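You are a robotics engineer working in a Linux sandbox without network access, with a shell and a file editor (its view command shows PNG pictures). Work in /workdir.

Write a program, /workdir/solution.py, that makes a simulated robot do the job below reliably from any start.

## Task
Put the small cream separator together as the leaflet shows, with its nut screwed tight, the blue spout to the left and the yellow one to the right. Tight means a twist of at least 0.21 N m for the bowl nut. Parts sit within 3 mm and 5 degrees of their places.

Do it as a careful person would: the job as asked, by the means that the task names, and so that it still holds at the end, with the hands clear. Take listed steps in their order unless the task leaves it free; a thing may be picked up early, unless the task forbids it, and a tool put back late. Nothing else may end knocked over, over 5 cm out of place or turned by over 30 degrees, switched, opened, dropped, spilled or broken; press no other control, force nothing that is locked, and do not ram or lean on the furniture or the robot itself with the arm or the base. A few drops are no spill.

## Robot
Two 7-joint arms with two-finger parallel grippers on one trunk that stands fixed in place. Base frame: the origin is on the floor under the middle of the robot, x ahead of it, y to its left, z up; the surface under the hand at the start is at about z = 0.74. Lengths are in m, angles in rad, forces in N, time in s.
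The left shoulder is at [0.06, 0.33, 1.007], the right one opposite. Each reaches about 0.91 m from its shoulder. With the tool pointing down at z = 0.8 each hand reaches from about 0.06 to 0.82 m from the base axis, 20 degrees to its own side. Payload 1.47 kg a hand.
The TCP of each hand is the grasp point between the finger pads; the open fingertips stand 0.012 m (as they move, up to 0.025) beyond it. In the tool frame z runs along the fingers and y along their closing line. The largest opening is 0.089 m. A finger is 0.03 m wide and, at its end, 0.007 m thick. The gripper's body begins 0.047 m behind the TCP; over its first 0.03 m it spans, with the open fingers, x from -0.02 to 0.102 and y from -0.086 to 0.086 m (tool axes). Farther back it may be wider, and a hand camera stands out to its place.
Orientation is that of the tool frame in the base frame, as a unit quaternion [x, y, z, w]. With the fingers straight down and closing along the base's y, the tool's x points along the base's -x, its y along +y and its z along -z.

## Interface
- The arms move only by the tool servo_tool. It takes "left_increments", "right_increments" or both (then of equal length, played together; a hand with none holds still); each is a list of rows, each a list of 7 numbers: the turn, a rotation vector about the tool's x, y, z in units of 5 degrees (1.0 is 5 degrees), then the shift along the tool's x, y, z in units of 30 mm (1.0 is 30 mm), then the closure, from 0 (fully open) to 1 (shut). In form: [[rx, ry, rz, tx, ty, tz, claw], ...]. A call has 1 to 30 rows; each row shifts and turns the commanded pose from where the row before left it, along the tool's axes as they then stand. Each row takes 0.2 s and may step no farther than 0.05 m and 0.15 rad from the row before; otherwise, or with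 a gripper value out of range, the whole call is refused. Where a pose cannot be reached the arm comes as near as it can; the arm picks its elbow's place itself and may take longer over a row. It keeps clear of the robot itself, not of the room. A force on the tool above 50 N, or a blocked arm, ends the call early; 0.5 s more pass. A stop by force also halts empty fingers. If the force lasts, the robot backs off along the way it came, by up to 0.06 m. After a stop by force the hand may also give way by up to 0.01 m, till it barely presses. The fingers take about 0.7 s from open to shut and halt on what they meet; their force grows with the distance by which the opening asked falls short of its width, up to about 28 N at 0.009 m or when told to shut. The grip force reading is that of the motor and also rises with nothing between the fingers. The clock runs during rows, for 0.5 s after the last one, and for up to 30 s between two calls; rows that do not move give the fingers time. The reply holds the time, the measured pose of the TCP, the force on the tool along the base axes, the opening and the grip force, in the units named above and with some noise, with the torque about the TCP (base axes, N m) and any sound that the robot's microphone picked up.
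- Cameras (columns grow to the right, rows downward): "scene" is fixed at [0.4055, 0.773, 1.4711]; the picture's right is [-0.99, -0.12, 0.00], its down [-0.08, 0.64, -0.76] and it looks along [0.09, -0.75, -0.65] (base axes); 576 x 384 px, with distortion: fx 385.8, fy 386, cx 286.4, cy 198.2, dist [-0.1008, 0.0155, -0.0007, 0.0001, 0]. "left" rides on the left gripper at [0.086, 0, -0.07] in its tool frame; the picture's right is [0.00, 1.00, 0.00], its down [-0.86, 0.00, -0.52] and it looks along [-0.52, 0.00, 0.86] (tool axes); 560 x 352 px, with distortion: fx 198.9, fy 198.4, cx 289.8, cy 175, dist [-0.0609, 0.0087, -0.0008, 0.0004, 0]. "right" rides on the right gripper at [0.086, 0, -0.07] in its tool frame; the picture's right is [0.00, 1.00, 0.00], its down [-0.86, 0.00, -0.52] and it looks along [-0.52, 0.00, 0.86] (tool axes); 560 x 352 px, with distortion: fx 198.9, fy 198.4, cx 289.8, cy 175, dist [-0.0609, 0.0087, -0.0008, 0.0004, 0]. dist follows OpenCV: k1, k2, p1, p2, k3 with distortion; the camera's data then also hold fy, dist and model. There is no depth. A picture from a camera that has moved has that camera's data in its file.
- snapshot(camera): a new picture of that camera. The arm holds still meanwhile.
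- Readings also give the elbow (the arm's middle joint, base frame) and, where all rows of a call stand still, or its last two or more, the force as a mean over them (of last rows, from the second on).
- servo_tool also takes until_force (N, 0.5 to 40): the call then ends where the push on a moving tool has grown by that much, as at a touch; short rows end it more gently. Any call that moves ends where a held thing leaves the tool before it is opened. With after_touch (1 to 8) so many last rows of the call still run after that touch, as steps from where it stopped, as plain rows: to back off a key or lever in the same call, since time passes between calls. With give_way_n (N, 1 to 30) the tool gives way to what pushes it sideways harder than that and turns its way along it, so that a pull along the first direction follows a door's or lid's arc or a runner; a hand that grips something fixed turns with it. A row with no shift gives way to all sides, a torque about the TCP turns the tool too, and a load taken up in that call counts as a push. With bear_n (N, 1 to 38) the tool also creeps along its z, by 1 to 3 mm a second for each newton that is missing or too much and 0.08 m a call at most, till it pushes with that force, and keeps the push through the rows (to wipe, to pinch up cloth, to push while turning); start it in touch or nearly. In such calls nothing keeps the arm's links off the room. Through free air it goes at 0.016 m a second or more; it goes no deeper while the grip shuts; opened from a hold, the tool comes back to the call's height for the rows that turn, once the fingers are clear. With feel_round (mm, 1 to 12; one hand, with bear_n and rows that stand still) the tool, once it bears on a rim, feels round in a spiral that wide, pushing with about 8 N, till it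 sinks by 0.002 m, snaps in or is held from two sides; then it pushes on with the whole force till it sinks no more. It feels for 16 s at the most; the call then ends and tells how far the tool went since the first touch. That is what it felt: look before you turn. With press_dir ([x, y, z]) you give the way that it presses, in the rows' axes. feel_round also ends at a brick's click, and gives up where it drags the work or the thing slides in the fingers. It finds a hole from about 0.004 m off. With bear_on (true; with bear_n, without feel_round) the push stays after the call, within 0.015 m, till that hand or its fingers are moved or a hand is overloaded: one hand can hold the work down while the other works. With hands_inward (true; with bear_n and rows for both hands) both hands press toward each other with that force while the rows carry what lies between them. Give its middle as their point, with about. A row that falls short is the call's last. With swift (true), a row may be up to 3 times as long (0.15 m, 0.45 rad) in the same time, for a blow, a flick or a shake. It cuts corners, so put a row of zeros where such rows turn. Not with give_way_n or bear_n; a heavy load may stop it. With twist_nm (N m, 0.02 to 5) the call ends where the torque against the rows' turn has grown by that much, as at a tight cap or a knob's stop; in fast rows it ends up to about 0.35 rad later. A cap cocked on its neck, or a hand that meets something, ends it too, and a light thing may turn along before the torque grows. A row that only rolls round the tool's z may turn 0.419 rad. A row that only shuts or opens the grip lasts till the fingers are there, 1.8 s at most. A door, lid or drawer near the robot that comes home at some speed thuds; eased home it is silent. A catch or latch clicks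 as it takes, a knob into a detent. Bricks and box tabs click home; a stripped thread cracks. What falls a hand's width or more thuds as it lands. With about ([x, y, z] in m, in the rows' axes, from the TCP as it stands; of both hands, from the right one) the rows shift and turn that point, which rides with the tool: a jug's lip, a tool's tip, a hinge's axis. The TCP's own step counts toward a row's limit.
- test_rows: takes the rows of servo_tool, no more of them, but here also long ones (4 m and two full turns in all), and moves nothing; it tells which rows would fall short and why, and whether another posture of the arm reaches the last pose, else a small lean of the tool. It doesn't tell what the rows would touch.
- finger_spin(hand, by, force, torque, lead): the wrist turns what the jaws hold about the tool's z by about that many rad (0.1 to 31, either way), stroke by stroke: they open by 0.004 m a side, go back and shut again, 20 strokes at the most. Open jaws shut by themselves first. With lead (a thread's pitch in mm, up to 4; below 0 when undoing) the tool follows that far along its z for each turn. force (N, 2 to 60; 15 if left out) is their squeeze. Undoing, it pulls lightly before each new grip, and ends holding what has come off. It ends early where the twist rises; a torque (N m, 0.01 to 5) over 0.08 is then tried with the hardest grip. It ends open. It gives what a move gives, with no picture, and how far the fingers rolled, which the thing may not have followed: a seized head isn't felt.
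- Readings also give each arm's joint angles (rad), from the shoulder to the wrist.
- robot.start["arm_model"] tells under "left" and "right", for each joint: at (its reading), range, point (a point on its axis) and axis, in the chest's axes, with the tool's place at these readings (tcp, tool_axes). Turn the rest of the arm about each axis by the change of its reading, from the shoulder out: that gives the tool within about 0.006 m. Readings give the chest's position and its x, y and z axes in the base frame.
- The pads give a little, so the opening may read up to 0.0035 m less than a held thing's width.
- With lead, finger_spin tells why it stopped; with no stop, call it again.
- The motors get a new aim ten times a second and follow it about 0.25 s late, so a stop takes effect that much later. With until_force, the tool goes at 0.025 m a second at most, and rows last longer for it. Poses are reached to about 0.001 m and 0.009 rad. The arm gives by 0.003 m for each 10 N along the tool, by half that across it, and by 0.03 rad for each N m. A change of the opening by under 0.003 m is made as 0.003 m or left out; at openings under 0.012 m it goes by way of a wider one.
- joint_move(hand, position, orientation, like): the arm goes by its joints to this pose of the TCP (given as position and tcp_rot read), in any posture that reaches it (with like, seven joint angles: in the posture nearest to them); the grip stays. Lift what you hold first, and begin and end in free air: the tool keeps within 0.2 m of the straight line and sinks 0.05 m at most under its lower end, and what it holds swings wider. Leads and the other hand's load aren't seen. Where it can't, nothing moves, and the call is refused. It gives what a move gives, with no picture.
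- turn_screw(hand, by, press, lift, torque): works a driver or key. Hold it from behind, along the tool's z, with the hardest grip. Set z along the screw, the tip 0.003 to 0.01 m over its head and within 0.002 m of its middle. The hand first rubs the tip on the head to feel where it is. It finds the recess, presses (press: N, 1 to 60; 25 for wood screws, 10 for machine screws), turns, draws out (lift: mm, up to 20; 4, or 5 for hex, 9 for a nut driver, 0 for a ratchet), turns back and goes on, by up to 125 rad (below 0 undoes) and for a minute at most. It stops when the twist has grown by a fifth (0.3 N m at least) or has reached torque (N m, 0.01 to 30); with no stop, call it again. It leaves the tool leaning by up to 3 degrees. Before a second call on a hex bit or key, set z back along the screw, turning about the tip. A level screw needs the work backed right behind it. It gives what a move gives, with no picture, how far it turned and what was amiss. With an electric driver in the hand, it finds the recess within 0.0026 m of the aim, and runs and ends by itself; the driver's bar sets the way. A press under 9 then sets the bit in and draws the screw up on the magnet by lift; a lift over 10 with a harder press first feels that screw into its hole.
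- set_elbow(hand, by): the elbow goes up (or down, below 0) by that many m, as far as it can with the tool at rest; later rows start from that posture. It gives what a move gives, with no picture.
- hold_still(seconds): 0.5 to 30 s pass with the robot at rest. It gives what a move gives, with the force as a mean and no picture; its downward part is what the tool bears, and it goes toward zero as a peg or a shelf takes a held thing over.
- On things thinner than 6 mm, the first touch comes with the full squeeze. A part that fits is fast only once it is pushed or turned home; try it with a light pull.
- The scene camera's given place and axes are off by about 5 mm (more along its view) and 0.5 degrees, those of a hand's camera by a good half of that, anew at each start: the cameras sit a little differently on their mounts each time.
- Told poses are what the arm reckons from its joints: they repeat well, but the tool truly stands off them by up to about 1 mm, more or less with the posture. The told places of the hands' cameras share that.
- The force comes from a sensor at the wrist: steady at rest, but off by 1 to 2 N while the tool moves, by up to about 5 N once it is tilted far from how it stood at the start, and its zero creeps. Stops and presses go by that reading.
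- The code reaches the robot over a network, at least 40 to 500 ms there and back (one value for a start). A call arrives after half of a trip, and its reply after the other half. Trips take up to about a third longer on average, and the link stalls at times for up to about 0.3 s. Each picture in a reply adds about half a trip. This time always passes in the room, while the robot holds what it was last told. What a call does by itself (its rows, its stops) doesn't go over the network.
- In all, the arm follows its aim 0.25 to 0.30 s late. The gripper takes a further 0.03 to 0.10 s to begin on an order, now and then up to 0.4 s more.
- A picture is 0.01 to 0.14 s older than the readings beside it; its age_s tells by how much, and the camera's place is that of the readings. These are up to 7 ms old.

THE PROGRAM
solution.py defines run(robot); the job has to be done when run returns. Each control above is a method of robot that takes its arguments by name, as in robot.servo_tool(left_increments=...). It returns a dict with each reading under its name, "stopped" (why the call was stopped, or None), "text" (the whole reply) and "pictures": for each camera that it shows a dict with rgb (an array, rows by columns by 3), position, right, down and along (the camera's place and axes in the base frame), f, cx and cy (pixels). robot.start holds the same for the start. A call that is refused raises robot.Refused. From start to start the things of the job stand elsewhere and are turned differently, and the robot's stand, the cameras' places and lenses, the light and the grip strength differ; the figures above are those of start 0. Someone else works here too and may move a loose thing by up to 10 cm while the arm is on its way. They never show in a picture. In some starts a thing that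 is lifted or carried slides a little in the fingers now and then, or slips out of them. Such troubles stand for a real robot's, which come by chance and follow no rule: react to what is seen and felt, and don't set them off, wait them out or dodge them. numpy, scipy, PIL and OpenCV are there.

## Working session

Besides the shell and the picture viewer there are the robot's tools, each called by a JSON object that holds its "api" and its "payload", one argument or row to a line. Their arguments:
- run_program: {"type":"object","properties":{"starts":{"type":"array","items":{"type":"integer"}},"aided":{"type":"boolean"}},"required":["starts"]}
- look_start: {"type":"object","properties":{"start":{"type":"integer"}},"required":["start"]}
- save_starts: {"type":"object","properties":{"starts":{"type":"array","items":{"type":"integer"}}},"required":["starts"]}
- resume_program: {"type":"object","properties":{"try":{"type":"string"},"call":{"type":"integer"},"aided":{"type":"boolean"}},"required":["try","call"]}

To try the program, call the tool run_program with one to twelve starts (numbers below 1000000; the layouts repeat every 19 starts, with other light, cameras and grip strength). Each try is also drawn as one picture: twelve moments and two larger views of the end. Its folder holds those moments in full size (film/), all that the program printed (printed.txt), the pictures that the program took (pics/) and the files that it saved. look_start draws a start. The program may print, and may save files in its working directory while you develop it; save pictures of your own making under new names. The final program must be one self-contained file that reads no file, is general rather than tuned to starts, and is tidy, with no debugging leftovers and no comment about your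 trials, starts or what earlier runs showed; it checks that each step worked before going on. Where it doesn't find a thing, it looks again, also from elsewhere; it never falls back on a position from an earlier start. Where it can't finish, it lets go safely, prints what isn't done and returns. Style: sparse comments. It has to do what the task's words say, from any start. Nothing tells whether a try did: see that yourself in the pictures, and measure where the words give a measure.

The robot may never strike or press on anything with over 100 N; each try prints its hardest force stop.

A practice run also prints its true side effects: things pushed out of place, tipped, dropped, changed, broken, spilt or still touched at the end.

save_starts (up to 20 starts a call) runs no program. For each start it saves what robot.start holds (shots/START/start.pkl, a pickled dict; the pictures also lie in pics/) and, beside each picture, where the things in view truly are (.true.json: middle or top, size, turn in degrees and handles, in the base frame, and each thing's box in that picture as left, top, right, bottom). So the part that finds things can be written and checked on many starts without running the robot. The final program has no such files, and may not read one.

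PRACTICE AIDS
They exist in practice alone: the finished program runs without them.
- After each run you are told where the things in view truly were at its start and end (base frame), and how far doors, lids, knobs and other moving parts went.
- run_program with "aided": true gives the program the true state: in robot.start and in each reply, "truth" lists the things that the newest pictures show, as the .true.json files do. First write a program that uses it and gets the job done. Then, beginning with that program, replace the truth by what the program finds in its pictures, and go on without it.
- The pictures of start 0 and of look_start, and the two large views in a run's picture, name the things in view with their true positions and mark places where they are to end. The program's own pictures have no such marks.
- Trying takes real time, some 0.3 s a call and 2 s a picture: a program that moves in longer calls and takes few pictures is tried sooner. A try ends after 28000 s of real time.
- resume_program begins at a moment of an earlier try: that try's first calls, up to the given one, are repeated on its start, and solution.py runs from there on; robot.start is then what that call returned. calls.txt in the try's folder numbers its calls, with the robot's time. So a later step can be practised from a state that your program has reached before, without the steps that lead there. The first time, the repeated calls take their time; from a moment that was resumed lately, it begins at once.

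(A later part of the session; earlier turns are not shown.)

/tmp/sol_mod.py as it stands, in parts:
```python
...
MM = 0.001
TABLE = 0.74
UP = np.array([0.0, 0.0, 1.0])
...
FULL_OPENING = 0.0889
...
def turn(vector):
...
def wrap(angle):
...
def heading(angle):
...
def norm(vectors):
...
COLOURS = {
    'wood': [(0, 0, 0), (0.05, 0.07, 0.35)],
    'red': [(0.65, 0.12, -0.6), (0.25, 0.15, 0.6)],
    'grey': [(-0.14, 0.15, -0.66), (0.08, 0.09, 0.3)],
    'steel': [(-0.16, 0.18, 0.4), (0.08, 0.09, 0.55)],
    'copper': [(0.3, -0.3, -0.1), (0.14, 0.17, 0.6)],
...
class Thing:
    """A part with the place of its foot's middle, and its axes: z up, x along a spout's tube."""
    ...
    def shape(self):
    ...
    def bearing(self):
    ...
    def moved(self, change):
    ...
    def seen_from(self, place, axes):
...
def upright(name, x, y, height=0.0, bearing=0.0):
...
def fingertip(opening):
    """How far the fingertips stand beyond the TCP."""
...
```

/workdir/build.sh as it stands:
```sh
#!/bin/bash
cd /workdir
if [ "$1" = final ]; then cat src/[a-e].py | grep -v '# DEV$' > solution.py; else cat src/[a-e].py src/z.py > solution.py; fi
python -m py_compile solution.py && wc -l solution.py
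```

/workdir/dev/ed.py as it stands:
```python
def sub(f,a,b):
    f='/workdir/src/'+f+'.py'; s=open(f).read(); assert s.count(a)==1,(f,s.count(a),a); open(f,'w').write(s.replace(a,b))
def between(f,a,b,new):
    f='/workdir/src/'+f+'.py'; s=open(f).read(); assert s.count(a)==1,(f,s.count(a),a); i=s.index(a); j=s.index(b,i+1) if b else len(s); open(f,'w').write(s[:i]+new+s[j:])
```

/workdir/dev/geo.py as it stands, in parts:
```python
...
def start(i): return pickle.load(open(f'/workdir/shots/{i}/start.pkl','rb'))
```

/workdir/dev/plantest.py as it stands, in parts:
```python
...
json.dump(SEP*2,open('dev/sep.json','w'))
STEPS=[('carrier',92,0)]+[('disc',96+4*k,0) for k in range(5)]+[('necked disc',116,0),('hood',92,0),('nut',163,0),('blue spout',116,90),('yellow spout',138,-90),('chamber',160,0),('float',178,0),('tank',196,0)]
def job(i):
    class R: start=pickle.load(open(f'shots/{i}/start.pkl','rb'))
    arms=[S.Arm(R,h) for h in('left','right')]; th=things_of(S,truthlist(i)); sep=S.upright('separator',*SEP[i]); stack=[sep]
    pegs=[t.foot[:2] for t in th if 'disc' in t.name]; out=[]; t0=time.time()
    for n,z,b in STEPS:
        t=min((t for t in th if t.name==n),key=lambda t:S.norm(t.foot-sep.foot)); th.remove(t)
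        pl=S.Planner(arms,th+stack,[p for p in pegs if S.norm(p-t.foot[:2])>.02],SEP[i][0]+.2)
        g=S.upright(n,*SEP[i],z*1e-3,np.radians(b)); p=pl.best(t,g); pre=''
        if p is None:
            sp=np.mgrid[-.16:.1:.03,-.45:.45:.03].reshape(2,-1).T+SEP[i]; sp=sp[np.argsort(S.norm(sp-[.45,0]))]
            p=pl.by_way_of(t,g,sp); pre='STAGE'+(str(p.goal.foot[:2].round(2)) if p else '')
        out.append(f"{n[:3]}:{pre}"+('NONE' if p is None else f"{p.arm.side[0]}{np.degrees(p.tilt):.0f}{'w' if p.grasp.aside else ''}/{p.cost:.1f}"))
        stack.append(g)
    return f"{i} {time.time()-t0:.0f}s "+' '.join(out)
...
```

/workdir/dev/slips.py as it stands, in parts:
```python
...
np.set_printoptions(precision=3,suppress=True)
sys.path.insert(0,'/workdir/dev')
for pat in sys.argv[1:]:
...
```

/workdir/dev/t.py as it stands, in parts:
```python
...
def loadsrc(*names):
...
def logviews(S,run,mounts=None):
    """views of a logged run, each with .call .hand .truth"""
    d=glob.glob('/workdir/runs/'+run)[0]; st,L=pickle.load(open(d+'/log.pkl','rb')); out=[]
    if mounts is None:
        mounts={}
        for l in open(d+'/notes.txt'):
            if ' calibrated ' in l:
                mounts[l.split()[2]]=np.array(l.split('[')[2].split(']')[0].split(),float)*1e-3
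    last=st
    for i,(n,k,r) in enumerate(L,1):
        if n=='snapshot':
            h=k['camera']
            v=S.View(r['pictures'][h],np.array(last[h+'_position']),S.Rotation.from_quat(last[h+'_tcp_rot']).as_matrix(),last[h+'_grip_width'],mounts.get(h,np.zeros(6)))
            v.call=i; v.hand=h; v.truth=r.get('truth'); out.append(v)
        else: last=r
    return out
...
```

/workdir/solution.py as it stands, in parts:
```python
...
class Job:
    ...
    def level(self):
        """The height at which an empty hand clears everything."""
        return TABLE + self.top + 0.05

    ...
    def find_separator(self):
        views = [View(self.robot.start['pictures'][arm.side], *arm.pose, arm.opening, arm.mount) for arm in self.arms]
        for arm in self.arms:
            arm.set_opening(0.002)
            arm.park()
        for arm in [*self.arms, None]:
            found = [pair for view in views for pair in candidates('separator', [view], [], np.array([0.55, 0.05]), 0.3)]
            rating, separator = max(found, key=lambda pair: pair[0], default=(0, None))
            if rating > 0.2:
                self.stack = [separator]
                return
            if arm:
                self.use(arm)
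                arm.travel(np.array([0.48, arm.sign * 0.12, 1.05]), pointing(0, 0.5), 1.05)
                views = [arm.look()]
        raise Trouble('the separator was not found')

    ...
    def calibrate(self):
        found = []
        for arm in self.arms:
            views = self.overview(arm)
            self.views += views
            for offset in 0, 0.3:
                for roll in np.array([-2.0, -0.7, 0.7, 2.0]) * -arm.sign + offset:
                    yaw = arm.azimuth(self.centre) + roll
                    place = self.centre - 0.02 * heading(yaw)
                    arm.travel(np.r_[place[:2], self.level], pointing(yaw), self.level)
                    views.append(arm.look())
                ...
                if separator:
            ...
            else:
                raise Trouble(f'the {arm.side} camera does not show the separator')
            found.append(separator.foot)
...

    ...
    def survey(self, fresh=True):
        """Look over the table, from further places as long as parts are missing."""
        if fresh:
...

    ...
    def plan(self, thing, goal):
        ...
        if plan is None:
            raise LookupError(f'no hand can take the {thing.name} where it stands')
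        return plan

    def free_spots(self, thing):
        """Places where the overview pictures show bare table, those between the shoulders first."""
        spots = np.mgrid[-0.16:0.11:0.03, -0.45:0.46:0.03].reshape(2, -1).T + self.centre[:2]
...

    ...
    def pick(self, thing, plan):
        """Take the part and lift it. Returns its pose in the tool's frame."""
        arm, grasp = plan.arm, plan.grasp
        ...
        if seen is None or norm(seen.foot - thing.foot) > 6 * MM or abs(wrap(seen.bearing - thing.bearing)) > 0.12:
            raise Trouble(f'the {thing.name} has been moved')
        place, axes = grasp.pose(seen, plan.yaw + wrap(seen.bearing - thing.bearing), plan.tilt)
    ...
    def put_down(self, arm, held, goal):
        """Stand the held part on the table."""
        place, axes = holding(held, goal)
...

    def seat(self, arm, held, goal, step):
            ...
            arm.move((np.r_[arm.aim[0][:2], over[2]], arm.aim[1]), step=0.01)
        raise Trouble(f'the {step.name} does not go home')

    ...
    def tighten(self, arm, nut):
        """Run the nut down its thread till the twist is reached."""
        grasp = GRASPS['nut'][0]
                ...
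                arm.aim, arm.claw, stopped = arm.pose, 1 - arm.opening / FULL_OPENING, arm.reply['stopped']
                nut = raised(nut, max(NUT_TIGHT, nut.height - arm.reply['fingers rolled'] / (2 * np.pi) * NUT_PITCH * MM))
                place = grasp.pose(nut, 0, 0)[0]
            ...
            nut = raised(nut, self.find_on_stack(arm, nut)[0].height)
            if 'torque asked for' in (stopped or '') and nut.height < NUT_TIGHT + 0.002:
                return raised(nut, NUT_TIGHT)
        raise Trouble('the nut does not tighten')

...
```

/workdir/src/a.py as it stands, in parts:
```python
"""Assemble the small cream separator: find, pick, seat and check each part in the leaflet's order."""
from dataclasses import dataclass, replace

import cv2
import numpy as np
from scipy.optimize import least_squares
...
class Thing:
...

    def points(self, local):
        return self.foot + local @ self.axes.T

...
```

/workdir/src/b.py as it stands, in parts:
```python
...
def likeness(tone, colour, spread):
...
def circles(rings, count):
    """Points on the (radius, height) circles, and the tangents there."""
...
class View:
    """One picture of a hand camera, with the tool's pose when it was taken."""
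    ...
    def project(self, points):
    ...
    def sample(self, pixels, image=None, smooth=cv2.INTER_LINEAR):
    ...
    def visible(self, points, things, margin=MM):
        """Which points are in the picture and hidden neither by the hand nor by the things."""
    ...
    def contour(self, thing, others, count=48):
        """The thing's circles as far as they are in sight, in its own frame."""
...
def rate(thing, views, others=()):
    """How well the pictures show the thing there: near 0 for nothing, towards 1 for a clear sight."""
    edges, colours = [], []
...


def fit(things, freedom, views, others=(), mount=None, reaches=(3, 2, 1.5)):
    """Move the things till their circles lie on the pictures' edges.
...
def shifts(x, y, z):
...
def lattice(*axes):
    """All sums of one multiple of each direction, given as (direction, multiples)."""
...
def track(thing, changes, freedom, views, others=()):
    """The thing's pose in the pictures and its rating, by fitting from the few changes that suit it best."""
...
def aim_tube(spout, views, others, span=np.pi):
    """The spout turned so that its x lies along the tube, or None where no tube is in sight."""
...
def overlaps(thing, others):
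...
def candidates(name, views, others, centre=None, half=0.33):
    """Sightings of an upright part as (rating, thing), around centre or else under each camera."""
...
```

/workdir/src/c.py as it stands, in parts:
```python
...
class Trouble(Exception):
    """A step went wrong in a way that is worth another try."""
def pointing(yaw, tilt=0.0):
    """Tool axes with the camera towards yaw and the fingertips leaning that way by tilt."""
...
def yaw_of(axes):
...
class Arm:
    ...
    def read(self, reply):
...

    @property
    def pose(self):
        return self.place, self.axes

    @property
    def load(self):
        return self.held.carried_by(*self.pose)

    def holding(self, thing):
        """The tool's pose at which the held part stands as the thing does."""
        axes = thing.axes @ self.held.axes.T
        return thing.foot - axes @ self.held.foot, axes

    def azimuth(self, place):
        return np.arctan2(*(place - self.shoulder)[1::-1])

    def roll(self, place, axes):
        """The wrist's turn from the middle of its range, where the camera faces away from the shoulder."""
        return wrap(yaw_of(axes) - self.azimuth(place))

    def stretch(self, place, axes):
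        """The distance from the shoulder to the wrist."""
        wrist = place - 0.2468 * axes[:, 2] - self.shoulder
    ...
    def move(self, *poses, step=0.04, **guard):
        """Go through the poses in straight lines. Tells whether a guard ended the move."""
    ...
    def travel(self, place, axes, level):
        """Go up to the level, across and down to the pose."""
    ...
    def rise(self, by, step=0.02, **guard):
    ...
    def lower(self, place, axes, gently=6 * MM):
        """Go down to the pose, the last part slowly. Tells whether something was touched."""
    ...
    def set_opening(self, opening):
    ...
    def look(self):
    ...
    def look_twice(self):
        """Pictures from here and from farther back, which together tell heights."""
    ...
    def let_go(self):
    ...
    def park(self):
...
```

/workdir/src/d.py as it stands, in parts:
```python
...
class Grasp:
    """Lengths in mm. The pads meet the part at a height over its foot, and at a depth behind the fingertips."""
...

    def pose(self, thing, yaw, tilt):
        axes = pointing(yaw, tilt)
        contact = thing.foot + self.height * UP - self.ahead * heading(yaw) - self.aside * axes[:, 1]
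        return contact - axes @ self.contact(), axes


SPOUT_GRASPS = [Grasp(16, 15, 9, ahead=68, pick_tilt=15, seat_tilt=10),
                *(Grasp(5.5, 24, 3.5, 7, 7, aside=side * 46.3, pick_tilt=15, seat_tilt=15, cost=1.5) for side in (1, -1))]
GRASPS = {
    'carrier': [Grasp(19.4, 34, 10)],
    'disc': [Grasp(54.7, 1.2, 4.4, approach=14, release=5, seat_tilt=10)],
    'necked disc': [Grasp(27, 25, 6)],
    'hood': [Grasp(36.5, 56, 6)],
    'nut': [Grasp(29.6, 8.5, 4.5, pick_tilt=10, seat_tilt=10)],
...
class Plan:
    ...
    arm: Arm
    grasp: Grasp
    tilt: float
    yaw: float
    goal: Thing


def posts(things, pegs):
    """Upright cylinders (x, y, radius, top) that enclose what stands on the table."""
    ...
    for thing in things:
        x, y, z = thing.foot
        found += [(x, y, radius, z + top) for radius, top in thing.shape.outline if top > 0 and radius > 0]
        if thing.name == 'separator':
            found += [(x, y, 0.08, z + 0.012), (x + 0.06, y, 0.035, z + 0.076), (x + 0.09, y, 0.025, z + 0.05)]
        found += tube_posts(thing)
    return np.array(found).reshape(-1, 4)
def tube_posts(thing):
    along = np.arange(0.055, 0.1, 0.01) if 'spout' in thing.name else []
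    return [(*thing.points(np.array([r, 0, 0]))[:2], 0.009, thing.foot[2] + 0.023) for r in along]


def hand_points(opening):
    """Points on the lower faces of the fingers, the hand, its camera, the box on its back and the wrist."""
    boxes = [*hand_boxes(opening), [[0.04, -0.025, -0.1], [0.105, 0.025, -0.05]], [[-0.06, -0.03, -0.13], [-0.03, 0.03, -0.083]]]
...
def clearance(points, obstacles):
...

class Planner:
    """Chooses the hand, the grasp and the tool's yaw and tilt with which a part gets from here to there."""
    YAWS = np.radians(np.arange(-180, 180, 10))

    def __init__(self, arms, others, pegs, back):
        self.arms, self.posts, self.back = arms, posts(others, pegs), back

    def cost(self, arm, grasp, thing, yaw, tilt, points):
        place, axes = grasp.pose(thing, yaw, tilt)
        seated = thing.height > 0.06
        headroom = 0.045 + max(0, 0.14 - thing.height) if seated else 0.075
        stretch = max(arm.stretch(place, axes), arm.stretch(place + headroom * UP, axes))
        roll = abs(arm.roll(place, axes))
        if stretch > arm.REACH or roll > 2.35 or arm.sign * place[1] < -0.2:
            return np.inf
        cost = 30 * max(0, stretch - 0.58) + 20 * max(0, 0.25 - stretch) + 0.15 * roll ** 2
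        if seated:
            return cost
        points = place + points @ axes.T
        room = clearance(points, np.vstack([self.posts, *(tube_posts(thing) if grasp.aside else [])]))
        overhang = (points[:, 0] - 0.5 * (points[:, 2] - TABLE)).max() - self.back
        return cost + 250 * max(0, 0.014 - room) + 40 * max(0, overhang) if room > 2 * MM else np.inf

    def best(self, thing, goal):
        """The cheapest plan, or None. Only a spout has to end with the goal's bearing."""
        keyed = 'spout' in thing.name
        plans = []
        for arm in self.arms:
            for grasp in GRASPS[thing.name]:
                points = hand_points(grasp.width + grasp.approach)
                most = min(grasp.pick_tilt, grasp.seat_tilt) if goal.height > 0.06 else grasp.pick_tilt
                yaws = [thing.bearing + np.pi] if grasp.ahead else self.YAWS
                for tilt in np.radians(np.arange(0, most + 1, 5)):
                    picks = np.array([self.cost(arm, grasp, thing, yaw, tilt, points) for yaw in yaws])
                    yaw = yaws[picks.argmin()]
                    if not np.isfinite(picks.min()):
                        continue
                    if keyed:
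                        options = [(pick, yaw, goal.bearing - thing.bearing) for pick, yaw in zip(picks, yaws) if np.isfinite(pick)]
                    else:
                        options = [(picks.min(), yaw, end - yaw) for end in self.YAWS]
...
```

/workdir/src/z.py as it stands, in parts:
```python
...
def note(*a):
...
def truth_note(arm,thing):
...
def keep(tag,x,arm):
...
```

```bash
cd /workdir && cat > /tmp/edit2.py <<'E'
import sys; sys.path.insert(0,'/workdir/dev')
from ed import *
sub('a','''    def points(self, local):''','''    @property
    def posture(self):
        return 'upright' if self.lean < 0.8 else 'inverted' if self.lean > 2.55 else 'lying'

    @property
    def slant(self):
        """The least turn that takes the vertical along the axis of a part that stands on either end."""
        axis = self.axes[:, 2] * np.sign(self.axes[2, 2])
        return np.eye(3) if self.posture == 'lying' else Rotation.align_vectors(axis, UP)[0].as_matrix()

    @property
    def span(self):
        """The heights of its lowest and its highest point over the table."""
        r, z = self.shape.outline.T
        middle, half = self.height + z * self.axes[2, 2], r * np.sin(self.lean)
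        return (middle - half).min(), (middle + half).max()

    @property
    def stacked(self):
        return self.span[0] > 0.06

    def points(self, local):''')
between('d','    def pose(self, thing, yaw, tilt):','SPOUT_GRASPS =','''    def pose(self, thing, yaw, tilt):
        slant = thing.slant
        axes = slant @ pointing(yaw, tilt)
        contact = thing.points(self.height * UP) - self.ahead * slant @ heading(yaw) - self.aside * axes[:, 1]
        return contact - axes @ self.contact(), axes

    def opening(self, thing):
        return self.width + (self.release + 2 * MM if thing.stacked else self.approach)


''')
sub('d',"""    'disc': [Grasp(54.7, 1.2, 4.4, approach=14, release=5, seat_tilt=10)],""","""    'disc': [Grasp(54.7, 1.2, 4.4, approach=14, release=5, seat_tilt=10),
             Grasp(54.7, 1.2, 1.0, approach=8, release=5, pick_tilt=0, cost=9)],""")
sub('d','''        x, y, z = thing.foot
        found += [(x, y, radius, z + top) for radius, top in thing.shape.outline if top > 0 and radius > 0]
''','''        x, y, z = thing.foot
        for radius, height in thing.shape.outline[thing.shape.outline[:, 0] > 0]:
            middle = thing.points(height * UP)
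            found.append((*middle[:2], radius, middle[2] + radius * np.sin(thing.lean)))
''')
sub('d','''    return [(*thing.points(np.array([r, 0, 0]))[:2], 0.009, thing.foot[2] + 0.023) for r in along]''','''    return [(x, y, 0.009, z + 0.008) for x, y, z in (thing.points(np.array([r, 0, 0.015])) for r in along)]''')
between('d','class Planner:',None,'''class Planner:
    """Chooses the hand, the grasp and the tool's yaw and tilt with which a part gets from here to there."""
    YAWS = np.radians(np.arange(-180, 180, 10))

    def __init__(self, arms, others, pegs, back, failed):
        self.arms, self.posts, self.back, self.failed = arms, posts(others, pegs), back, failed

    def cost(self, arm, grasp, thing, pose):
        place, axes = pose
        stacked = thing.stacked
        headroom = 0.045 + max(0, 0.14 - thing.height) if stacked else 0.075
        stretch = max(arm.stretch(place, axes), arm.stretch(place + headroom * UP, axes))
        roll = abs(arm.roll(place, axes))
        if stretch > arm.REACH or roll > 2.35 or arm.sign * place[1] < -0.2:
            return np.inf
        cost = 30 * max(0, stretch - 0.58) + 20 * max(0, 0.25 - stretch) + 0.15 * roll ** 2
        cost += sum(4 for other, (there, way) in self.failed if other is arm and norm(there - place) < 0.03 and way[:, 1] @ axes[:, 1] > 0.9)
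        if stacked:
            return cost
        points = place + hand_points(grasp.opening(thing)) @ axes.T
        room = clearance(points, np.vstack([self.posts, *(tube_posts(thing) if grasp.aside else [])]))
        overhang = (points[:, 0] - 0.5 * (points[:, 2] - TABLE)).max() - self.back
        return cost + 250 * max(0, 0.014 - room) + 40 * max(0, overhang) if room > 2 * MM else np.inf

    def best(self, thing, goal):
        """The cheapest plan, or None. Only a spout has to end with the goal's bearing."""
        plans = []
        for arm, grasp in product(self.arms, GRASPS[thing.name]):
            if grasp.depth > grasp.height and min(thing.height, goal.height) < 0.02:
                continue
            most = min(grasp.pick_tilt, grasp.seat_tilt) if goal.stacked else grasp.pick_tilt
            for tilt in np.radians(np.arange(0, most + 1, 5)):
                picks = [(self.cost(arm, grasp, thing, grasp.pose(thing, yaw, tilt)), yaw)
                         for yaw in ([thing.bearing + np.pi] if grasp.ahead else self.YAWS)]
                if 'spout' in thing.name:
                    options = [(*pick, goal.bearing - thing.bearing) for pick in picks]
                else:
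                    options = [(*min(picks), end - min(picks)[1]) for end in self.YAWS]
                for cost, yaw, swing in options:
                    if cost < np.inf:
                        end = replace(goal, axes=turn((thing.bearing + swing) * UP))
                        cost += self.cost(arm, grasp, end, grasp.pose(end, yaw + swing, tilt))
                        plans.append(Plan(cost + grasp.cost + 3 * tilt + 0.1 * abs(wrap(swing)), arm, grasp, tilt, yaw, end))
        return cheapest(plans)

    def fits(self, thing, margin=0.012):
        """Whether the thing can stand there."""
        own = posts([thing], [])
        return (norm(own[:, None, :2] - self.posts[:, :2]) - own[:, None, 2] - self.posts[:, 2]).min() > margin

    def by_way_of(self, thing, goal, spots):
        """The cheapest plan to a spot on the table from which the goal can be reached, or None."""
        plans = []
        for x, y in spots:
            for swing in (0, -0.8, 0.8) if 'spout' in thing.name else (0,):
                rest = upright(thing.name, x, y, bearing=goal.bearing + swing)
                first = self.fits(rest) and self.best(thing, rest)
                second = first and self.best(first.goal, goal)
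                if second:
                    plans.append(replace(first, cost=first.cost + second.cost))
            if len(plans) >= 4:
                break
        return cheapest(plans)

    def resting_place(self, arm, spots):
        """Where and how this arm can best stand what it holds on the table, or None."""
        plans = []
        for x, y in spots:
            rests = [upright(arm.held.name, x, y, bearing=bearing) for bearing in self.YAWS[::2]]
            plan = cheapest([Plan(self.cost(arm, arm.grasp, rest, arm.holding(rest)), arm, goal=rest) for rest in rests if self.fits(rest)])
            plans += [plan] if plan else []
            if len(plans) >= 12:
                break
        return cheapest(plans).goal if plans else None
''')
sub('d','''    grasp: Grasp
    tilt: float
    yaw: float
    goal: Thing
''','''    grasp: Grasp = None
    tilt: float = 0
    yaw: float = 0
    goal: Thing = None


def cheapest(plans):
    return min((plan for plan in plans if plan.cost < np.inf), key=lambda plan: plan.cost, default=None)
''')
sub('d','def hand_points(opening):','@cache\ndef hand_points(opening):')
sub('a','from dataclasses import dataclass, replace\n','from dataclasses import dataclass, replace\nfrom functools import cache\nfrom itertools import product\n')
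E
python /tmp/edit2.py
cat > src/e.py <<'E'

# ---------------------------------------------------------------- the job

@dataclass
class Step:
    """Heights in mm: of the part's seat, of the rim it has to get past, and of its opening over its own foot."""
    name: str
    seat: float
    rim: float
    hole: float = 0
    bearing: float = 0

    def __post_init__(self):
        self.seat, self.rim, self.hole = self.seat * MM, self.rim * MM, self.hole * MM


LEAFLET = [Step('carrier', 92, 166), *(Step('disc', 96 + 4 * k, 138, 14) for k in range(5)), Step('necked disc', 116, 138, 14),
           Step('hood', 92, 166, 48), Step('nut', 163, 166), Step('blue spout', 116, 122, bearing=np.pi / 2),
           Step('yellow spout', 138, 144, bearing=-np.pi / 2), Step('chamber', 160, 166), Step('float', 178, 206),
           Step('tank', 196, 206)]
NUT_TIGHT = 0.154
NUT_TWIST = 0.32
NUT_PITCH = 1.5
LOWEST_OVER_SPINDLE = TABLE + 0.121
CLEARLY, FAINTLY = 0.3, 0.12


def raised(thing, height):
    return replace(thing, foot=np.r_[thing.foot[:2], TABLE + height])


def sits(thing, goal):
    """Whether the part is at its place, as far as pictures can tell."""
    error = thing.foot - goal.foot
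    turned = 'spout' in thing.name and abs(wrap(thing.bearing - goal.bearing)) > np.radians(4)
    sideways, high = (4 * MM, 6 * MM) if thing.shape.radius < 0.04 and thing.name != 'float' else (2.6 * MM, 2.8 * MM)
    return norm(error[:2]) < sideways and error[2] < high and thing.lean < np.radians(6) and not turned


class Job:
    def __init__(self, robot):
        self.robot = robot
        self.arms = [Arm(robot, side) for side in ('left', 'right')]
        self.stack, self.loose, self.pegs, self.views, self.failed = [], [], [], [], []
        self.handled = False

    @property
    def centre(self):
        return self.stack[0].foot

    @property
    def todo(self):
        return LEAFLET[max(0, len(self.stack) - 1):]

    @property
    def top(self):
        return max(thing.span[1] for thing in self.stack + self.loose)

    @property
    def level(self):
        """The height at which an empty hand clears everything."""
        return TABLE + self.top + 0.05

    @property
    def handiest(self):
        return min(self.arms, key=lambda arm: norm(arm.shoulder - self.centre))

    def goal(self, step):
        return upright(step.name, *self.centre[:2], step.seat, step.bearing)

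    def apart_from(self, thing):
        return [other for other in self.stack + self.loose if other is not thing]

    def use(self, arm):
        for other in self.arms:
            if other is not arm:
                other.park()

    # ---- finding things

    def find_separator(self):
        views = [View(self.robot.start['pictures'][arm.side], *arm.pose, arm.opening, arm.mount) for arm in self.arms]
        for arm in self.arms:
            arm.set_opening(0.002)
            arm.park()
        for arm in [*self.arms, None]:
            found = [pair for view in views for pair in candidates('separator', [view], [], np.array([0.55, 0.05]), 0.3)]
            rating, separator = max(found, key=lambda pair: pair[0], default=(0, None))
            if rating > 0.2:
                self.stack = [separator]
                return
            if arm:
                self.use(arm)
                arm.travel(np.array([0.48, arm.sign * 0.12, 1.05]), pointing(0, 0.5), 1.05)
                views = [arm.look()]
        raise Trouble('the separator was not found')

    def overview(self, arm, shift=(0, 0)):
        """Pictures of this arm's half of the table, from high enough to clear a part lost on the stack."""
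        self.use(arm)
        arm.claw, views, level = 0.98, [], self.level + 0.05
        for side in 0.37, 0.11:
            place = self.centre + [shift[0] - 0.03, arm.sign * side + shift[1], 0]
            arm.travel(np.r_[place[:2], level], pointing(0, 0.49), level)
            views.append(arm.look())
        return views

    def calibrate(self):
        found = []
        for arm in self.arms:
            views = self.overview(arm)
            self.views += views
            for offset in 0, 0.3:
                for roll in np.array([-2.0, -0.7, 0.7, 2.0]) * -arm.sign + offset:
                    yaw = arm.azimuth(self.centre) + roll
                    place = self.centre - 0.02 * heading(yaw)
                    arm.travel(np.r_[place[:2], self.level], pointing(yaw), self.level)
                    views.append(arm.look())
                separator = calibrate(self.stack[0], views, arm.mount)
                if separator:
                    break
            else:
                raise Trouble(f'the {arm.side} camera does not show the separator')
            found.append(separator.foot)
            note('calibrated', arm.side, separator.foot, arm.mount * 1e3, [rate(separator, [v]) for v in views])  # DEV
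        self.stack = [upright('separator', *np.mean(found, 0)[:2])]

    def missing(self):
        names = [step.name for step in self.todo]
        for thing in self.loose:
            names.remove(thing.name)
        return names

    def take_stock(self):
        """Find the parts that are still to go on, as far as they stand upright in the overview pictures."""
        self.loose = []
        sightings = [pair for name in set(self.missing()) for pair in candidates(name, self.views, self.stack)]
        for _, thing in sorted(sightings, key=lambda pair: -pair[0]):
            others = self.stack + self.loose
            if thing.name in self.missing() and not overlaps(thing, others):
                thing = fit([thing], [shifts(4, 4, 0)], self.views, others)[0]
                if 'spout' in thing.name:
                    thing = aim_tube(thing, self.views, others)
                if thing: note('  sight', thing.name, thing.foot, np.degrees(thing.bearing), rate(thing, self.views, others))  # DEV
                if thing and rate(thing, self.views, others) > CLEARLY:
                    self.loose.append(thing)
        self.pegs += [thing.foot[:2] for thing in self.loose
                      if thing.height > 0.02 and all(norm(peg - thing.foot[:2]) > 0.02 for peg in self.pegs)]

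    def survey(self, fresh=True):
        """Look over the table, from further places as long as parts are missing."""
        if fresh:
            self.views = []
        for shift in [(0, 0), (-0.08, 0.05), (0.04, -0.06)]:
            if shift != (0, 0) or fresh:
                self.views += [view for arm in sorted(self.arms, key=lambda arm: arm.parked) for view in self.overview(arm, shift)]
            self.take_stock()
            if self.handled and self.todo[0].name in self.missing():
                self.search_stack()
            if not self.missing():
                break

    def search_stack(self):
        """Look for the part in work on the separator."""
        arm, goal = self.handiest, self.goal(self.todo[0])
        self.use(arm)
        level = self.level + 0.05
        arm.travel(np.r_[self.centre[:2], level], pointing(arm.azimuth(self.centre)), level)
        self.find_on_stack(arm, goal, FAINTLY + 0.05)

    def find_on_stack(self, arm, goal, least=FAINTLY):
        """Add the part to the loose ones as two pictures show it at or near the goal, if they do."""
        views = arm.look_twice()
        offset = np.r_[self.stack_offset(views, [goal]), 0, 0, 0]
        x, y, z, roll, pitch, _ = np.eye(6)
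        near, far, tilts = np.arange(-4, 5) * MM, np.arange(-12, 13, 2) * MM, np.linspace(-0.24, 0.24, 5)
        for changes in (lattice((x, near), (y, near), (z, np.arange(-10 if goal.name == 'nut' else 0, 7, 2) * MM)),
                        lattice((x, far), (y, far), (z, np.arange(0, 31, 3) * MM), (roll, tilts), (pitch, tilts))):
            seen, rating = track(goal.moved(offset), changes, [*shifts(1.5, 1.5, 1.5), 0.01 * roll, 0.01 * pitch], views, self.stack)
            note('after', goal.name, (seen.moved(-offset).foot - goal.foot) * 1e3, 'lean', np.degrees(seen.lean), 'turn', 0, rating)  # DEV
            if rating > least:
                if 'spout' in goal.name:
                    seen = aim_tube(seen, views, self.stack) or seen
                    note('bearing', np.degrees(seen.bearing))  # DEV
                self.loose.append(seen.moved(-offset))
                truth_note(arm, self.loose[-1])  # DEV
                return self.loose[-1]
        return None

    def stack_offset(self, views, others):
        """How far off its reckoned place these pictures show the separator, if enough of that is in sight."""
        separator, others = self.stack[0], self.stack[1:] + others
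        if min(len(view.contour(separator, others)[0]) for view in views) < 70:
            return np.zeros(3)
        return fit([separator], [shifts(1.5, 1.5, 0)], views, others)[0].foot - separator.foot

    def confirm(self, thing, view):
        """The part as a picture from close above shows it, or None if it is no longer there."""
        others = self.apart_from(thing)
        x, y = np.eye(6)[:2]
        near = np.arange(-8, 9) * MM
        seen, rating = track(thing, lattice((x, near), (y, near)), shifts(3, 3, 0), [view], others)
        note('confirm', thing.name, (seen.foot, (seen.foot - thing.foot) * 1e3, np.degrees(seen.bearing), rating))  # DEV
        if rating < 0.2 or norm(seen.foot - thing.foot) > 6 * MM:
            return None
        if 'spout' in thing.name:
            seen = aim_tube(seen, [view], others) or seen
        return seen if abs(wrap(seen.bearing - thing.bearing)) < 0.12 else None

    def inspect(self, arm, view):
        """Update the held part's pose from the picture; it may have slid or swung in the fingers."""
        thing = arm.load
        x, y, z = arm.axes.T
        lever = thing.foot - arm.place - arm.axes @ arm.grasp.contact()
        slide, sink, swing, sag = np.r_[x, 0, 0, 0], np.r_[z, 0, 0, 0], np.r_[np.cross(y, lever), y], np.r_[np.cross(x, lever), x]
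        loose = bool(arm.grasp.aside) or thing.name == 'disc'
        changes = lattice((slide, np.arange(-6, 7) * MM), (sink, np.arange(-6, 13) * MM), (swing, np.linspace(-0.24, 0.24, 9)),
                          (sag, np.linspace(-0.18, 0.18, 7) if loose else [0]))
        freedom = [1.5 * MM * slide, 1.5 * MM * sink, 0.7 * MM * np.r_[y, 0, 0, 0], 0.012 * swing, (0.03 if loose else 0.003) * sag]
        thing, rating = track(thing, changes, freedom, [view])
        if 'spout' in thing.name and arm.grasp.aside:
            thing = aim_tube(thing, [view], [], span=0.5) or thing
        now = thing.seen_from(*arm.pose)  # DEV
        note('inspect', now.foot * 1e3, 'change', (now.foot - arm.held.foot) * 1e3, 'rot', np.degrees(Rotation.from_matrix(now.axes @ arm.held.axes.T).as_rotvec()), rating)  # DEV
        truth_note(arm, thing)  # DEV
        if rating < 0.08:
            raise Trouble(f'the {thing.name} does not sit right in the fingers')
        arm.held = thing.seen_from(*arm.pose)

    # ---- handling things

    def planner(self, thing):
        pegs = [peg for peg in self.pegs if norm(peg - thing.foot[:2]) > 0.02 or thing.height < 0.02]
        return Planner(self.arms, self.apart_from(thing), pegs, self.centre[0] + 0.2, self.failed)

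    def free_spots(self, thing):
        """Places where the overview pictures show bare table, those between the shoulders first."""
        spots = np.mgrid[-0.16:0.11:0.03, -0.45:0.46:0.03].reshape(2, -1).T + self.centre[:2]
        patch = circles(np.outer([0.4, 0.8, 1.2], [thing.shape.radius, 0]), 12)[0]
        for spot in spots[np.argsort(norm(spots - [0.45, 0]))]:
            points = patch + [*spot, TABLE]
            bare = [view.visible(points, []) & (likeness(view.sample(view.project(points), view.tone), *COLOURS['wood']) > 0.2)
                    for view in self.views]
            if np.any(bare, 0).mean() > 0.9:
                yield spot

    def grip(self, arm, grasp, thing, place, axes):
        """Move the open fingers in round the part and shut them."""
        before = arm.opening
        met = arm.lower(place + 0.5 * MM * axes[:, 2], axes, gently=4 * MM) and norm(arm.place - place) > 3.5 * MM
        note('down', (arm.place - place) * 1e3)  # DEV
        depth = arm.place @ axes[:, 2]
        if not met:
            arm.set_opening(0)
            note('closed', arm.opening, grasp.width, 'd', (arm.place - place) * 1e3, 'F', arm.reply[arm.side + '_force'])  # DEV
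        if met or abs(arm.opening - grasp.width) > 2.5 * MM:
            arm.set_opening(before)
            self.failed.append((arm, (place, axes)))
            raise Trouble(f'the fingers {"met something over" if met else "missed"} the {thing.name}')
        arm.grasp, arm.held = grasp, thing.seen_from(arm.place + (depth - arm.place @ axes[:, 2]) * axes[:, 2], arm.axes)
        arm.held.foot[1] = thing.seen_from(place, axes).foot[1]
        keep('held', arm.held, arm)  # DEV

    def pick(self, thing, plan):
        """Take the part and lift it."""
        arm, grasp = plan.arm, plan.grasp
        self.use(arm)
        place, axes = grasp.pose(thing, plan.yaw, plan.tilt)
        tips = (place + fingertip(grasp.width) * axes[:, 2])[2] - TABLE
        hover = (self.top + 0.02 if thing.stacked else max(0.075, thing.span[1] + 0.02)) - tips
        arm.claw = 1 - grasp.opening(thing) / FULL_OPENING
        away = thing.slant[:, 2] / thing.slant[2, 2]
        arm.travel(place + hover * away, axes, self.level)
        seen = thing if thing.stacked else self.confirm(thing, arm.look())
        if seen is None:
            raise Trouble(f'the {thing.name} has been moved')
        truth_note(arm, seen)  # DEV
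        place, axes = grasp.pose(seen, plan.yaw + wrap(seen.bearing - thing.bearing), plan.tilt)
        arm.move((place + hover * away, axes))
        self.grip(arm, grasp, seen, place, axes)
        self.loose.remove(thing)
        self.handled = True
        place, axes = arm.aim
        arm.move((place + 0.012 * UP, axes), (place + max(hover, 0.075 - thing.span[0]) * UP, axes), step=0.012)

    def put_down(self, arm, goal):
        """Stand the held part on the table."""
        place, axes = arm.holding(goal)
        arm.travel(place + 0.07 * UP, axes, place[2] + self.top + 0.012)
        arm.lower(place - 4 * MM * UP, axes, gently=0.012)
        self.loose.append(raised(replace(arm.load, axes=goal.axes), 0))
        arm.let_go()
        arm.rise(0.07)

    def set_aside(self, arm):
        """Stand the held part on some free place."""
        goal = self.planner(arm.load).resting_place(arm, self.free_spots(arm.held))
        if goal is None:
            raise LookupError(f'there is no room to put the {arm.held.name} down')
        self.put_down(arm, goal)

    def seat(self, arm, goal, step):
        """Bring the held part over the stack, line it up by sight, lower it to its seat and let go."""
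        support = next(thing for thing in self.stack[::-1] if thing.shape.radius > 0.045)
        goal = replace(goal, foot=np.r_[(goal.foot + support.foot)[:2] / 2, goal.foot[2]])
        place, axes = arm.holding(raised(goal, self.top + 0.02))
        arm.travel(place, axes, place[2])
        for attempt in range(4):
            view = arm.look()
            self.inspect(arm, view)
            offset = self.stack_offset([view], [arm.load])
            target = goal.moved(np.r_[offset, 0, 0, 0])
            place, axes = arm.holding(target)
            over = place + (self.top + 0.012 - step.seat) * UP
            entry = place + (step.rim - step.hole - step.seat + 0.006) * UP
            end, home = place[2] - 3 * MM, place[2] + 2 * MM
            if step.name == 'disc':
                # The fingertips stand out below a disc, so it is let go as soon as they would meet the one beneath.
                end = place[2] + max(0, fingertip(arm.opening) - arm.held.foot[2]) + 0.028 * abs(arm.held.axes[1, 2])
                home = max(end + 2 * MM, entry[2] - 8 * MM)
            arm.move((over, axes))
            touched = over[2] - entry[2] > 0.008 and arm.lower(entry, axes, gently=0)
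            if not touched:
                arm.centre(arm.held.points(step.hole * UP), target.foot)
                touched = arm.lower(np.r_[arm.aim[0][:2], max(end, LOWEST_OVER_SPINDLE)], axes, gently=9 * MM)
            note('seat', step.name, attempt, 'offset', offset * 1e3, 'touched', touched, 'gap', (arm.place - place) * 1e3, 'F', arm.reply[arm.side + '_force'])  # DEV
            truth_note(arm, arm.load)  # DEV
            if arm.place[2] > home and attempt and step.name in ('carrier', 'hood', 'nut'):
                arm.move(arm.aim, bear_n=8, feel_round=2.5, press_dir=[*map(float, -arm.axes[2])])
                note('felt', 'gap', (arm.place - place) * 1e3, arm.reply['stopped'])  # DEV
            if arm.place[2] < home:
                arm.let_go()
                return
            arm.move((np.r_[arm.aim[0][:2], over[2]], arm.aim[1]), step=0.01)
        raise Trouble(f'the {step.name} does not go home')

    def check_on_stack(self, arm, goal):
        """Back away from the part just let go and see where it is."""
        place, axes = arm.aim
        clear = TABLE + max(self.top, goal.span[1]) + 0.045
        arm.move((np.r_[place[:2], max(clear, place[2] + 0.03)], axes), step=0.015)
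        seen = self.find_on_stack(arm, goal)
        if seen is None:
            raise Trouble(f'the {goal.name} is not on the separator')
        return seen

    def tighten(self, nut):
        """Run the nut down its thread till the twist is reached."""
        arm, grasp = self.handiest, GRASPS['nut'][0]
        self.use(arm)
        for _ in range(3):
            self.loose.remove(nut)
            nut = upright('nut', *self.centre[:2], nut.height)
            place, axes = grasp.pose(nut, arm.azimuth(nut.foot), 0)
            arm.claw = 1 - (grasp.width + 0.012) / FULL_OPENING
            arm.travel(place + 0.03 * UP, axes, self.level)
            target = self.centre + self.stack_offset([arm.look()], [nut])
            arm.lower(np.r_[target[:2], place[2]], axes)
            arm.centre(grasp.contact(), target)
            arm.set_opening(0)
            if nut.height > NUT_TIGHT + 0.006:
                arm.move((arm.aim[0], turn(-1.0 * UP) @ arm.aim[1]), bear_n=5)
            for _ in range(5):
                arm.read(self.robot.finger_spin(hand=arm.side, by=14, force=20, torque=NUT_TWIST, lead=NUT_PITCH))
                arm.aim, arm.claw, stopped = arm.pose, 1 - arm.opening / FULL_OPENING, arm.reply['stopped']
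                nut = raised(nut, max(NUT_TIGHT, nut.height - arm.reply['fingers rolled'] / (2 * np.pi) * NUT_PITCH * MM))
                place = grasp.pose(nut, 0, 0)[0]
                note('spin', stopped, arm.reply.get('fingers rolled'), arm.reply.get('strokes'), nut.height * 1e3, (arm.place - place) * 1e3)  # DEV
                if stopped:
                    break
                arm.move((np.r_[target[:2], place[2]], pointing(yaw_of(arm.axes))))
                arm.centre(grasp.contact(), target)
            nut = self.check_on_stack(arm, raised(nut, self.todo[0].seat))
            if 'torque asked for' in (stopped or '') and nut.height < NUT_TIGHT + 0.003:
                return nut
        raise Trouble('the nut does not tighten')

    def fit_part(self, step):
        goal = self.goal(step)
        for _ in range(6):
            known = [thing for thing in self.loose if thing.name == step.name]
            if not known:
                raise LookupError(f'the {step.name} is nowhere to be seen')
            thing = min(known, key=lambda thing: norm(thing.foot - goal.foot))
            if thing.stacked and sits(thing, goal):
                if step.name == 'nut':
                    thing, goal = self.tighten(thing), raised(goal, NUT_TIGHT)
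                self.loose.remove(thing)
                self.stack.append(replace(goal, foot=np.r_[thing.foot[:2], goal.foot[2]]))
                self.handled, self.failed = False, []
                return
            planner = self.planner(thing)
            plan = planner.best(thing, goal) or planner.by_way_of(thing, goal, self.free_spots(thing))
            if plan is None:
                raise LookupError(f'no hand can take the {thing.name} where it stands')
            note('PLAN', step.name, plan.arm.side, 'cost', plan.cost, 'tilt', np.degrees(plan.tilt), 'yaw', np.degrees(plan.yaw), 'aside', plan.grasp.aside, plan.goal.foot, 'clock', plan.arm.reply['clock'])  # DEV
            if thing.stacked: note('TROUBLE reseat', step.name)  # DEV
            self.pick(thing, plan)
            if plan.goal.stacked:
                self.seat(plan.arm, plan.goal, step)
                self.check_on_stack(plan.arm, plan.goal)
            else:
                self.put_down(plan.arm, plan.goal)
        raise Trouble(f'the {step.name} does not stay in its place')

    def empty_hands(self):
        for arm in self.arms:
            if arm.grasp:
                self.set_aside(arm)

    def run(self):
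        self.find_separator()
        self.calibrate()
        self.survey(fresh=False)
        troubles = 0
        while self.todo:
            try:
                if troubles:
                    self.empty_hands()
                    self.survey()
                    note('STOCK', len(self.loose), 'of', len(self.todo), [(t['name'], t['centre'], t['tilt']) for t in TRUTH[0] if t.get('tilt')])  # DEV
                self.fit_part(self.todo[0])
                troubles = 0
            except Trouble as trouble:
                note('TROUBLE', trouble, [arm.reply['stopped'] for arm in self.arms])  # DEV
                troubles += 1
                if troubles > 6:
                    raise


def run(robot):
    job = Job(robot)
    try:
        job.run()
    except (Trouble, LookupError, robot.Refused) as trouble:
        print(f'Stopped because {trouble}. Not done: {", ".join(step.name for step in job.todo)}.')
    for finish in job.empty_hands, *(arm.park for arm in job.arms):
        try:
            finish()
        except (Trouble, LookupError, robot.Refused) as trouble:
            print(f'While clearing the hands: {trouble}.')
E
./build.sh; sed -n 1,200p dev/plantest.py | head -40
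```

```text
1269 solution.py
import sys; sys.path.insert(0,'dev')
from t import *
S=loadsrc('a','b','c','d')
from multiprocessing import Pool
SEP=[(.53,.05),(.48,0),(.63,.15),(.63,0),(.53,0),(.58,.05),(.63,.1),(.43,0),(.53,.05),(.58,0),(.53,.05),(.63,.05),(.53,.1),(.58,.15),(.48,.1),(.63,-.05),(.53,.1),(.58,0),(.53,0)]
json.dump(SEP*2,open('dev/sep.json','w'))
STEPS=[('carrier',92,0)]+[('disc',96+4*k,0) for k in range(5)]+[('necked disc',116,0),('hood',92,0),('nut',163,0),('blue spout',116,90),('yellow spout',138,-90),('chamber',160,0),('float',178,0),('tank',196,0)]
def job(i):
    class R: start=pickle.load(open(f'shots/{i}/start.pkl','rb'))
    arms=[S.Arm(R,h) for h in('left','right')]; th=things_of(S,truthlist(i)); sep=S.upright('separator',*SEP[i]); stack=[sep]
    pegs=[t.foot[:2] for t in th if 'disc' in t.name]; out=[]; t0=time.time()
    for n,z,b in STEPS:
        t=min((t for t in th if t.name==n),key=lambda t:S.norm(t.foot-sep.foot)); th.remove(t)
        pl=S.Planner(arms,th+stack,[p for p in pegs if S.norm(p-t.foot[:2])>.02],SEP[i][0]+.2)
        g=S.upright(n,*SEP[i],z*1e-3,np.radians(b)); p=pl.best(t,g); pre=''
        if p is None:
            sp=np.mgrid[-.16:.1:.03,-.45:.45:.03].reshape(2,-1).T+SEP[i]; sp=sp[np.argsort(S.norm(sp-[.45,0]))]
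            p=pl.by_way_of(t,g,sp); pre='STAGE'+(str(p.goal.foot[:2].round(2)) if p else '')
        out.append(f"{n[:3]}:{pre}"+('NONE' if p is None else f"{p.arm.side[0]}{np.degrees(p.tilt):.0f}{'w' if p.grasp.aside else ''}/{p.cost:.1f}"))
        stack.append(g)
    return f"{i} {time.time()-t0:.0f}s "+' '.join(out)
with Pool(2) as p:
    for l in p.imap(job,range(19)): print(l,flush=True)
```

```bash
cd /workdir && python - <<'E'
import sys; sys.path.insert(0,'/workdir/dev')
from ed import *
sub('e','near = np.arange(-8, 9) * MM','near = np.arange(-20, 21) * MM')
E
sed -i 's/SEP\[i\]\[0\]+.2)/SEP[i][0]+.2,[])/' dev/plantest.py && time python dev/plantest.py
cat > dev/conftest.py <<'E'
from t import *
import re,collections
S=loadsrc('a','b','c','d')
R=collections.defaultdict(list); rng=np.random.default_rng(0)
x,y=np.eye(6)[:2]; near=np.arange(-20,21)*1e-3; ch=S.lattice((x,near),(y,near))
for run in ['017_start8','017_start9','017_start11','017_start12','017_start7']:
    V={v.call:v for v in logviews(S,run)}
    for l in open('/workdir/runs/'+run+'/notes.txt'):
        m=re.match(r'(\d+) confirm (.*?) \(\[(.*?)\]',l)
        if m:
            p=np.array(m[3].split(),float); v=V[int(m[1])]; t=S.Thing(m[2],p,np.eye(3))
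            s,r=S.track(t.moved(np.r_[.001,-.001,0,0,0,0]),ch,S.shifts(3,3,0),[v]); R[m[2],'true'].append((r,S.norm(s.foot-p)*1e3))
            for k in range(4):
                q=t.moved(np.r_[S.heading(rng.uniform(0,7))*rng.uniform(.01,.07),0,0,0])
                s,r=S.track(q,ch,S.shifts(3,3,0),[v])
                R[m[2],'false'].append((r if S.norm(s.foot-q.foot)<.006 else 0,0))
for k,v in R.items(): v=np.array(v); print(k,len(v),v[:,0].min().round(2),v[:,0].max().round(2),v[:,1].max().round(1))
E
cd dev; time python conftest.py
```

```text
0 5s car:l0/0.0 dis:l0/0.0 dis:l0/0.0 dis:l0/0.0 dis:l0/0.0 dis:l0/0.1 nec:l0/0.0 hoo:l0/0.0 nut:l5/0.7 blu:r0/2.8 yel:r0/0.5 cha:r0/0.1 flo:l0/0.1 tan:r0w/0.1
1 5s car:r0/0.0 dis:l0/0.0 dis:l0/0.1 dis:l0/0.1 dis:l0/0.1 dis:l0/0.1 nec:l0/0.0 hoo:l0/0.0 nut:l0/0.0 blu:r0w/2.0 yel:r0/0.9 cha:r0/0.1 flo:l0/0.5 tan:r0w/0.0
2 4s car:l20/2.1 dis:l0/0.0 dis:l0/0.0 dis:l0/0.0 dis:l0/0.0 dis:l0/0.2 nec:l5/0.3 hoo:l0/0.0 nut:l0/0.0 blu:l10/2.5 yel:l0w/1.6 cha:r25/1.8 flo:l0/0.1 tan:r25w/1.9
3 122s car:r10/0.5 dis:l5/0.5 dis:l5/0.5 dis:l10/1.1 dis:l5/0.5 dis:l10/1.0 nec:l15/0.9 hoo:l10/0.6 nut:l10/0.5 blu:r15w/3.0 yel:r0/0.5 cha:r10/0.6 flo:STAGENONE tan:r10w/0.6
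4 5s car:l10/0.6 dis:l0/0.0 dis:l0/0.0 dis:l0/0.1 dis:l0/0.0 dis:l0/0.0 nec:l0/0.0 hoo:l0/0.0 nut:l0/0.0 blu:r0w/1.6 yel:r0w/2.4 cha:r0/0.0 flo:r0/0.0 tan:r0w/0.1
5 5s car:l0/0.0 dis:l0/0.0 dis:l0/0.0 dis:l0/0.0 dis:l0/0.0 dis:l0/0.0 nec:l0/0.0 hoo:l10/0.5 nut:l0/0.1 blu:r0w/3.3 yel:r0/0.9 cha:r10/0.6 flo:l0/1.1 tan:r5w/0.4
6 7s car:l0/0.0 dis:l0/0.0 dis:l0/0.3 dis:l0/0.0 dis:l5/0.5 dis:l0/0.0 nec:l0/0.0 hoo:l5/0.3 nut:l0/0.0 blu:l15w/5.0 yel:r10/1.5 cha:l5/0.4 flo:STAGE[0.47 0.04]r20/4.0 tan:r25w/1.4
7 5s car:l0/0.1 dis:r0/0.0 dis:l0/0.0 dis:l0/0.0 dis:l0/0.1 dis:l0/0.1 nec:l0/0.0 hoo:l0/0.0 nut:r0/0.4 blu:l0/1.5 yel:l0w/2.4 cha:r0/0.1 flo:l0/0.7 tan:r0w/0.1
8 4s car:l0/0.0 dis:l0/0.0 dis:l0/0.0 dis:l0/0.2 dis:l0/0.1 dis:l0/0.3 nec:l0/0.1 hoo:l0/0.1 nut:l0/0.0 blu:l10/0.9 yel:r0/0.3 cha:r0/0.1 flo:r0/1.8 tan:r0w/0.1
9 4s car:l0/0.0 dis:l0/0.0 dis:l0/0.0 dis:l0/0.0 dis:l0/0.0 dis:l0/0.0 nec:l0/0.0 hoo:l5/0.3 nut:l0/0.1 blu:r0w/1.8 yel:r0w/2.2 cha:r0/0.3 flo:r0/0.4 tan:r0w/0.1
10 4s car:r0/0.0 dis:l0/0.0 dis:l0/0.0 dis:l0/0.1 dis:l0/0.2 dis:l0/0.1 nec:l0/0.0 hoo:l0/0.1 nut:l0/0.1 blu:r0/2.3 yel:r0/0.4 cha:r0/0.0 flo:l0/0.0 tan:r0w/0.1
11 5s car:l5/0.3 dis:l0/0.3 dis:l5/0.3 dis:l0/0.3 dis:l10/1.0 dis:l0/0.3 nec:l5/0.3 hoo:l5/0.5 nut:l5/0.3 blu:r15w/2.7 yel:l0w/1.9 cha:r15/0.9 flo:l0/0.9 tan:r15w/1.1
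12 4s car:l0/0.0 dis:l0/0.0 dis:l0/0.0 dis:l0/0.0 dis:l0/0.0 dis:l0/0.0 nec:l0/0.1 hoo:l0/0.0 nut:l0/0.1 blu:r0w/1.6 yel:r0/0.4 cha:r5/0.4 flo:l0/0.0 tan:r0w/0.3
13 4s car:l0/0.2 dis:l0/0.0 dis:l0/0.0 dis:l5/0.3 dis:l0/0.1 dis:l10/0.8 nec:l0/0.0 hoo:l0/0.1 nut:l5/1.5 blu:l10w/2.3 yel:l0/0.8 cha:r20/1.1 flo:l0/0.0 tan:r20w/1.2
14 5s car:l0/0.1 dis:l0/0.0 dis:l0/0.0 dis:l0/0.0 dis:l0/0.1 dis:l0/0.1 nec:l0/0.0 hoo:l0/0.1 nut:r0/0.0 blu:r0w/1.5 yel:r0/0.4 cha:r0/0.1 flo:r0/0.3 tan:r0w/0.1
15 3s car:r5/0.3 dis:l10/1.1 dis:l10/1.1 dis:l10/2.4 dis:l10/0.8 dis:l10/1.6 nec:l20/2.0 hoo:l20/2.4 nut:r10/0.9 blu:r0w/1.9 yel:r0/0.4 cha:r5/0.4 flo:r0/1.8 tan:r0w/0.3
16 4s car:l0/0.0 dis:l0/0.0 dis:l0/0.0 dis:l0/0.0 dis:l0/0.1 dis:l0/0.0 nec:l0/0.0 hoo:l0/0.0 nut:l0/0.0 blu:l0w/2.9 yel:r0/0.4 cha:r5/0.4 flo:l0/0.0 tan:r0w/0.3
17 4s car:l0/0.0 dis:l0/0.0 dis:l0/0.0 dis:l5/0.3 dis:l0/0.0 dis:l5/0.3 nec:l10/0.5 hoo:l5/0.3 nut:l0/0.1 blu:r0/2.0 yel:r0/0.4 cha:r0/0.3 flo:r0/0.4 tan:r0w/0.1
18 8s car:r0/0.0 dis:l0/0.0 dis:l0/0.0 dis:l0/0.1 dis:l0/0.0 dis:l0/0.2 nec:l0/0.0 hoo:l0/0.0 nut:l0/0.0 blu:r0/1.5 yel:l0/1.8 cha:r0/0.0 flo:STAGE[ 0.4  -0.03]l20/2.6 tan:r0w/0.1
('carrier', 'true') 6 0.32 0.51 0.1
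('carrier', 'false') 24 0.0 0.07 0.0
('disc', 'true') 25 0.49 0.67 0.1
('disc', 'false') 100 0.0 0.03 0.0
('necked disc', 'true') 5 0.46 0.6 0.1
('necked disc', 'false') 20 0.0 0.03 0.0
('hood', 'true') 5 0.34 0.54 0.1
('hood', 'false') 20 -0.0 0.06 0.0
('nut', 'true') 5 0.42 0.71 0.1
('nut', 'false') 20 0.0 0.04 0.0
('blue spout', 'true') 5 0.61 0.64 0.1
('blue spout', 'false') 20 0.0 0.01 0.0
('yellow spout', 'true') 5 0.64 0.68 0.1
('yellow spout', 'false') 20 -0.02 0.0 0.0
('chamber', 'true') 5 0.49 0.57 0.1
('chamber', 'false') 20 -0.01 0.02 0.0
('float', 'true') 5 0.42 0.53 0.1
('float', 'false') 20 0.0 0.01 0.0
('tank', 'true') 5 0.49 0.67 0.1
('tank', 'false') 20 0.0 0.07 0.0
real	2m8.520s
user	3m2.621s
sys	0m22.066s

real	1m1.569s
user	0m59.697s
sys	0m1.892s
```

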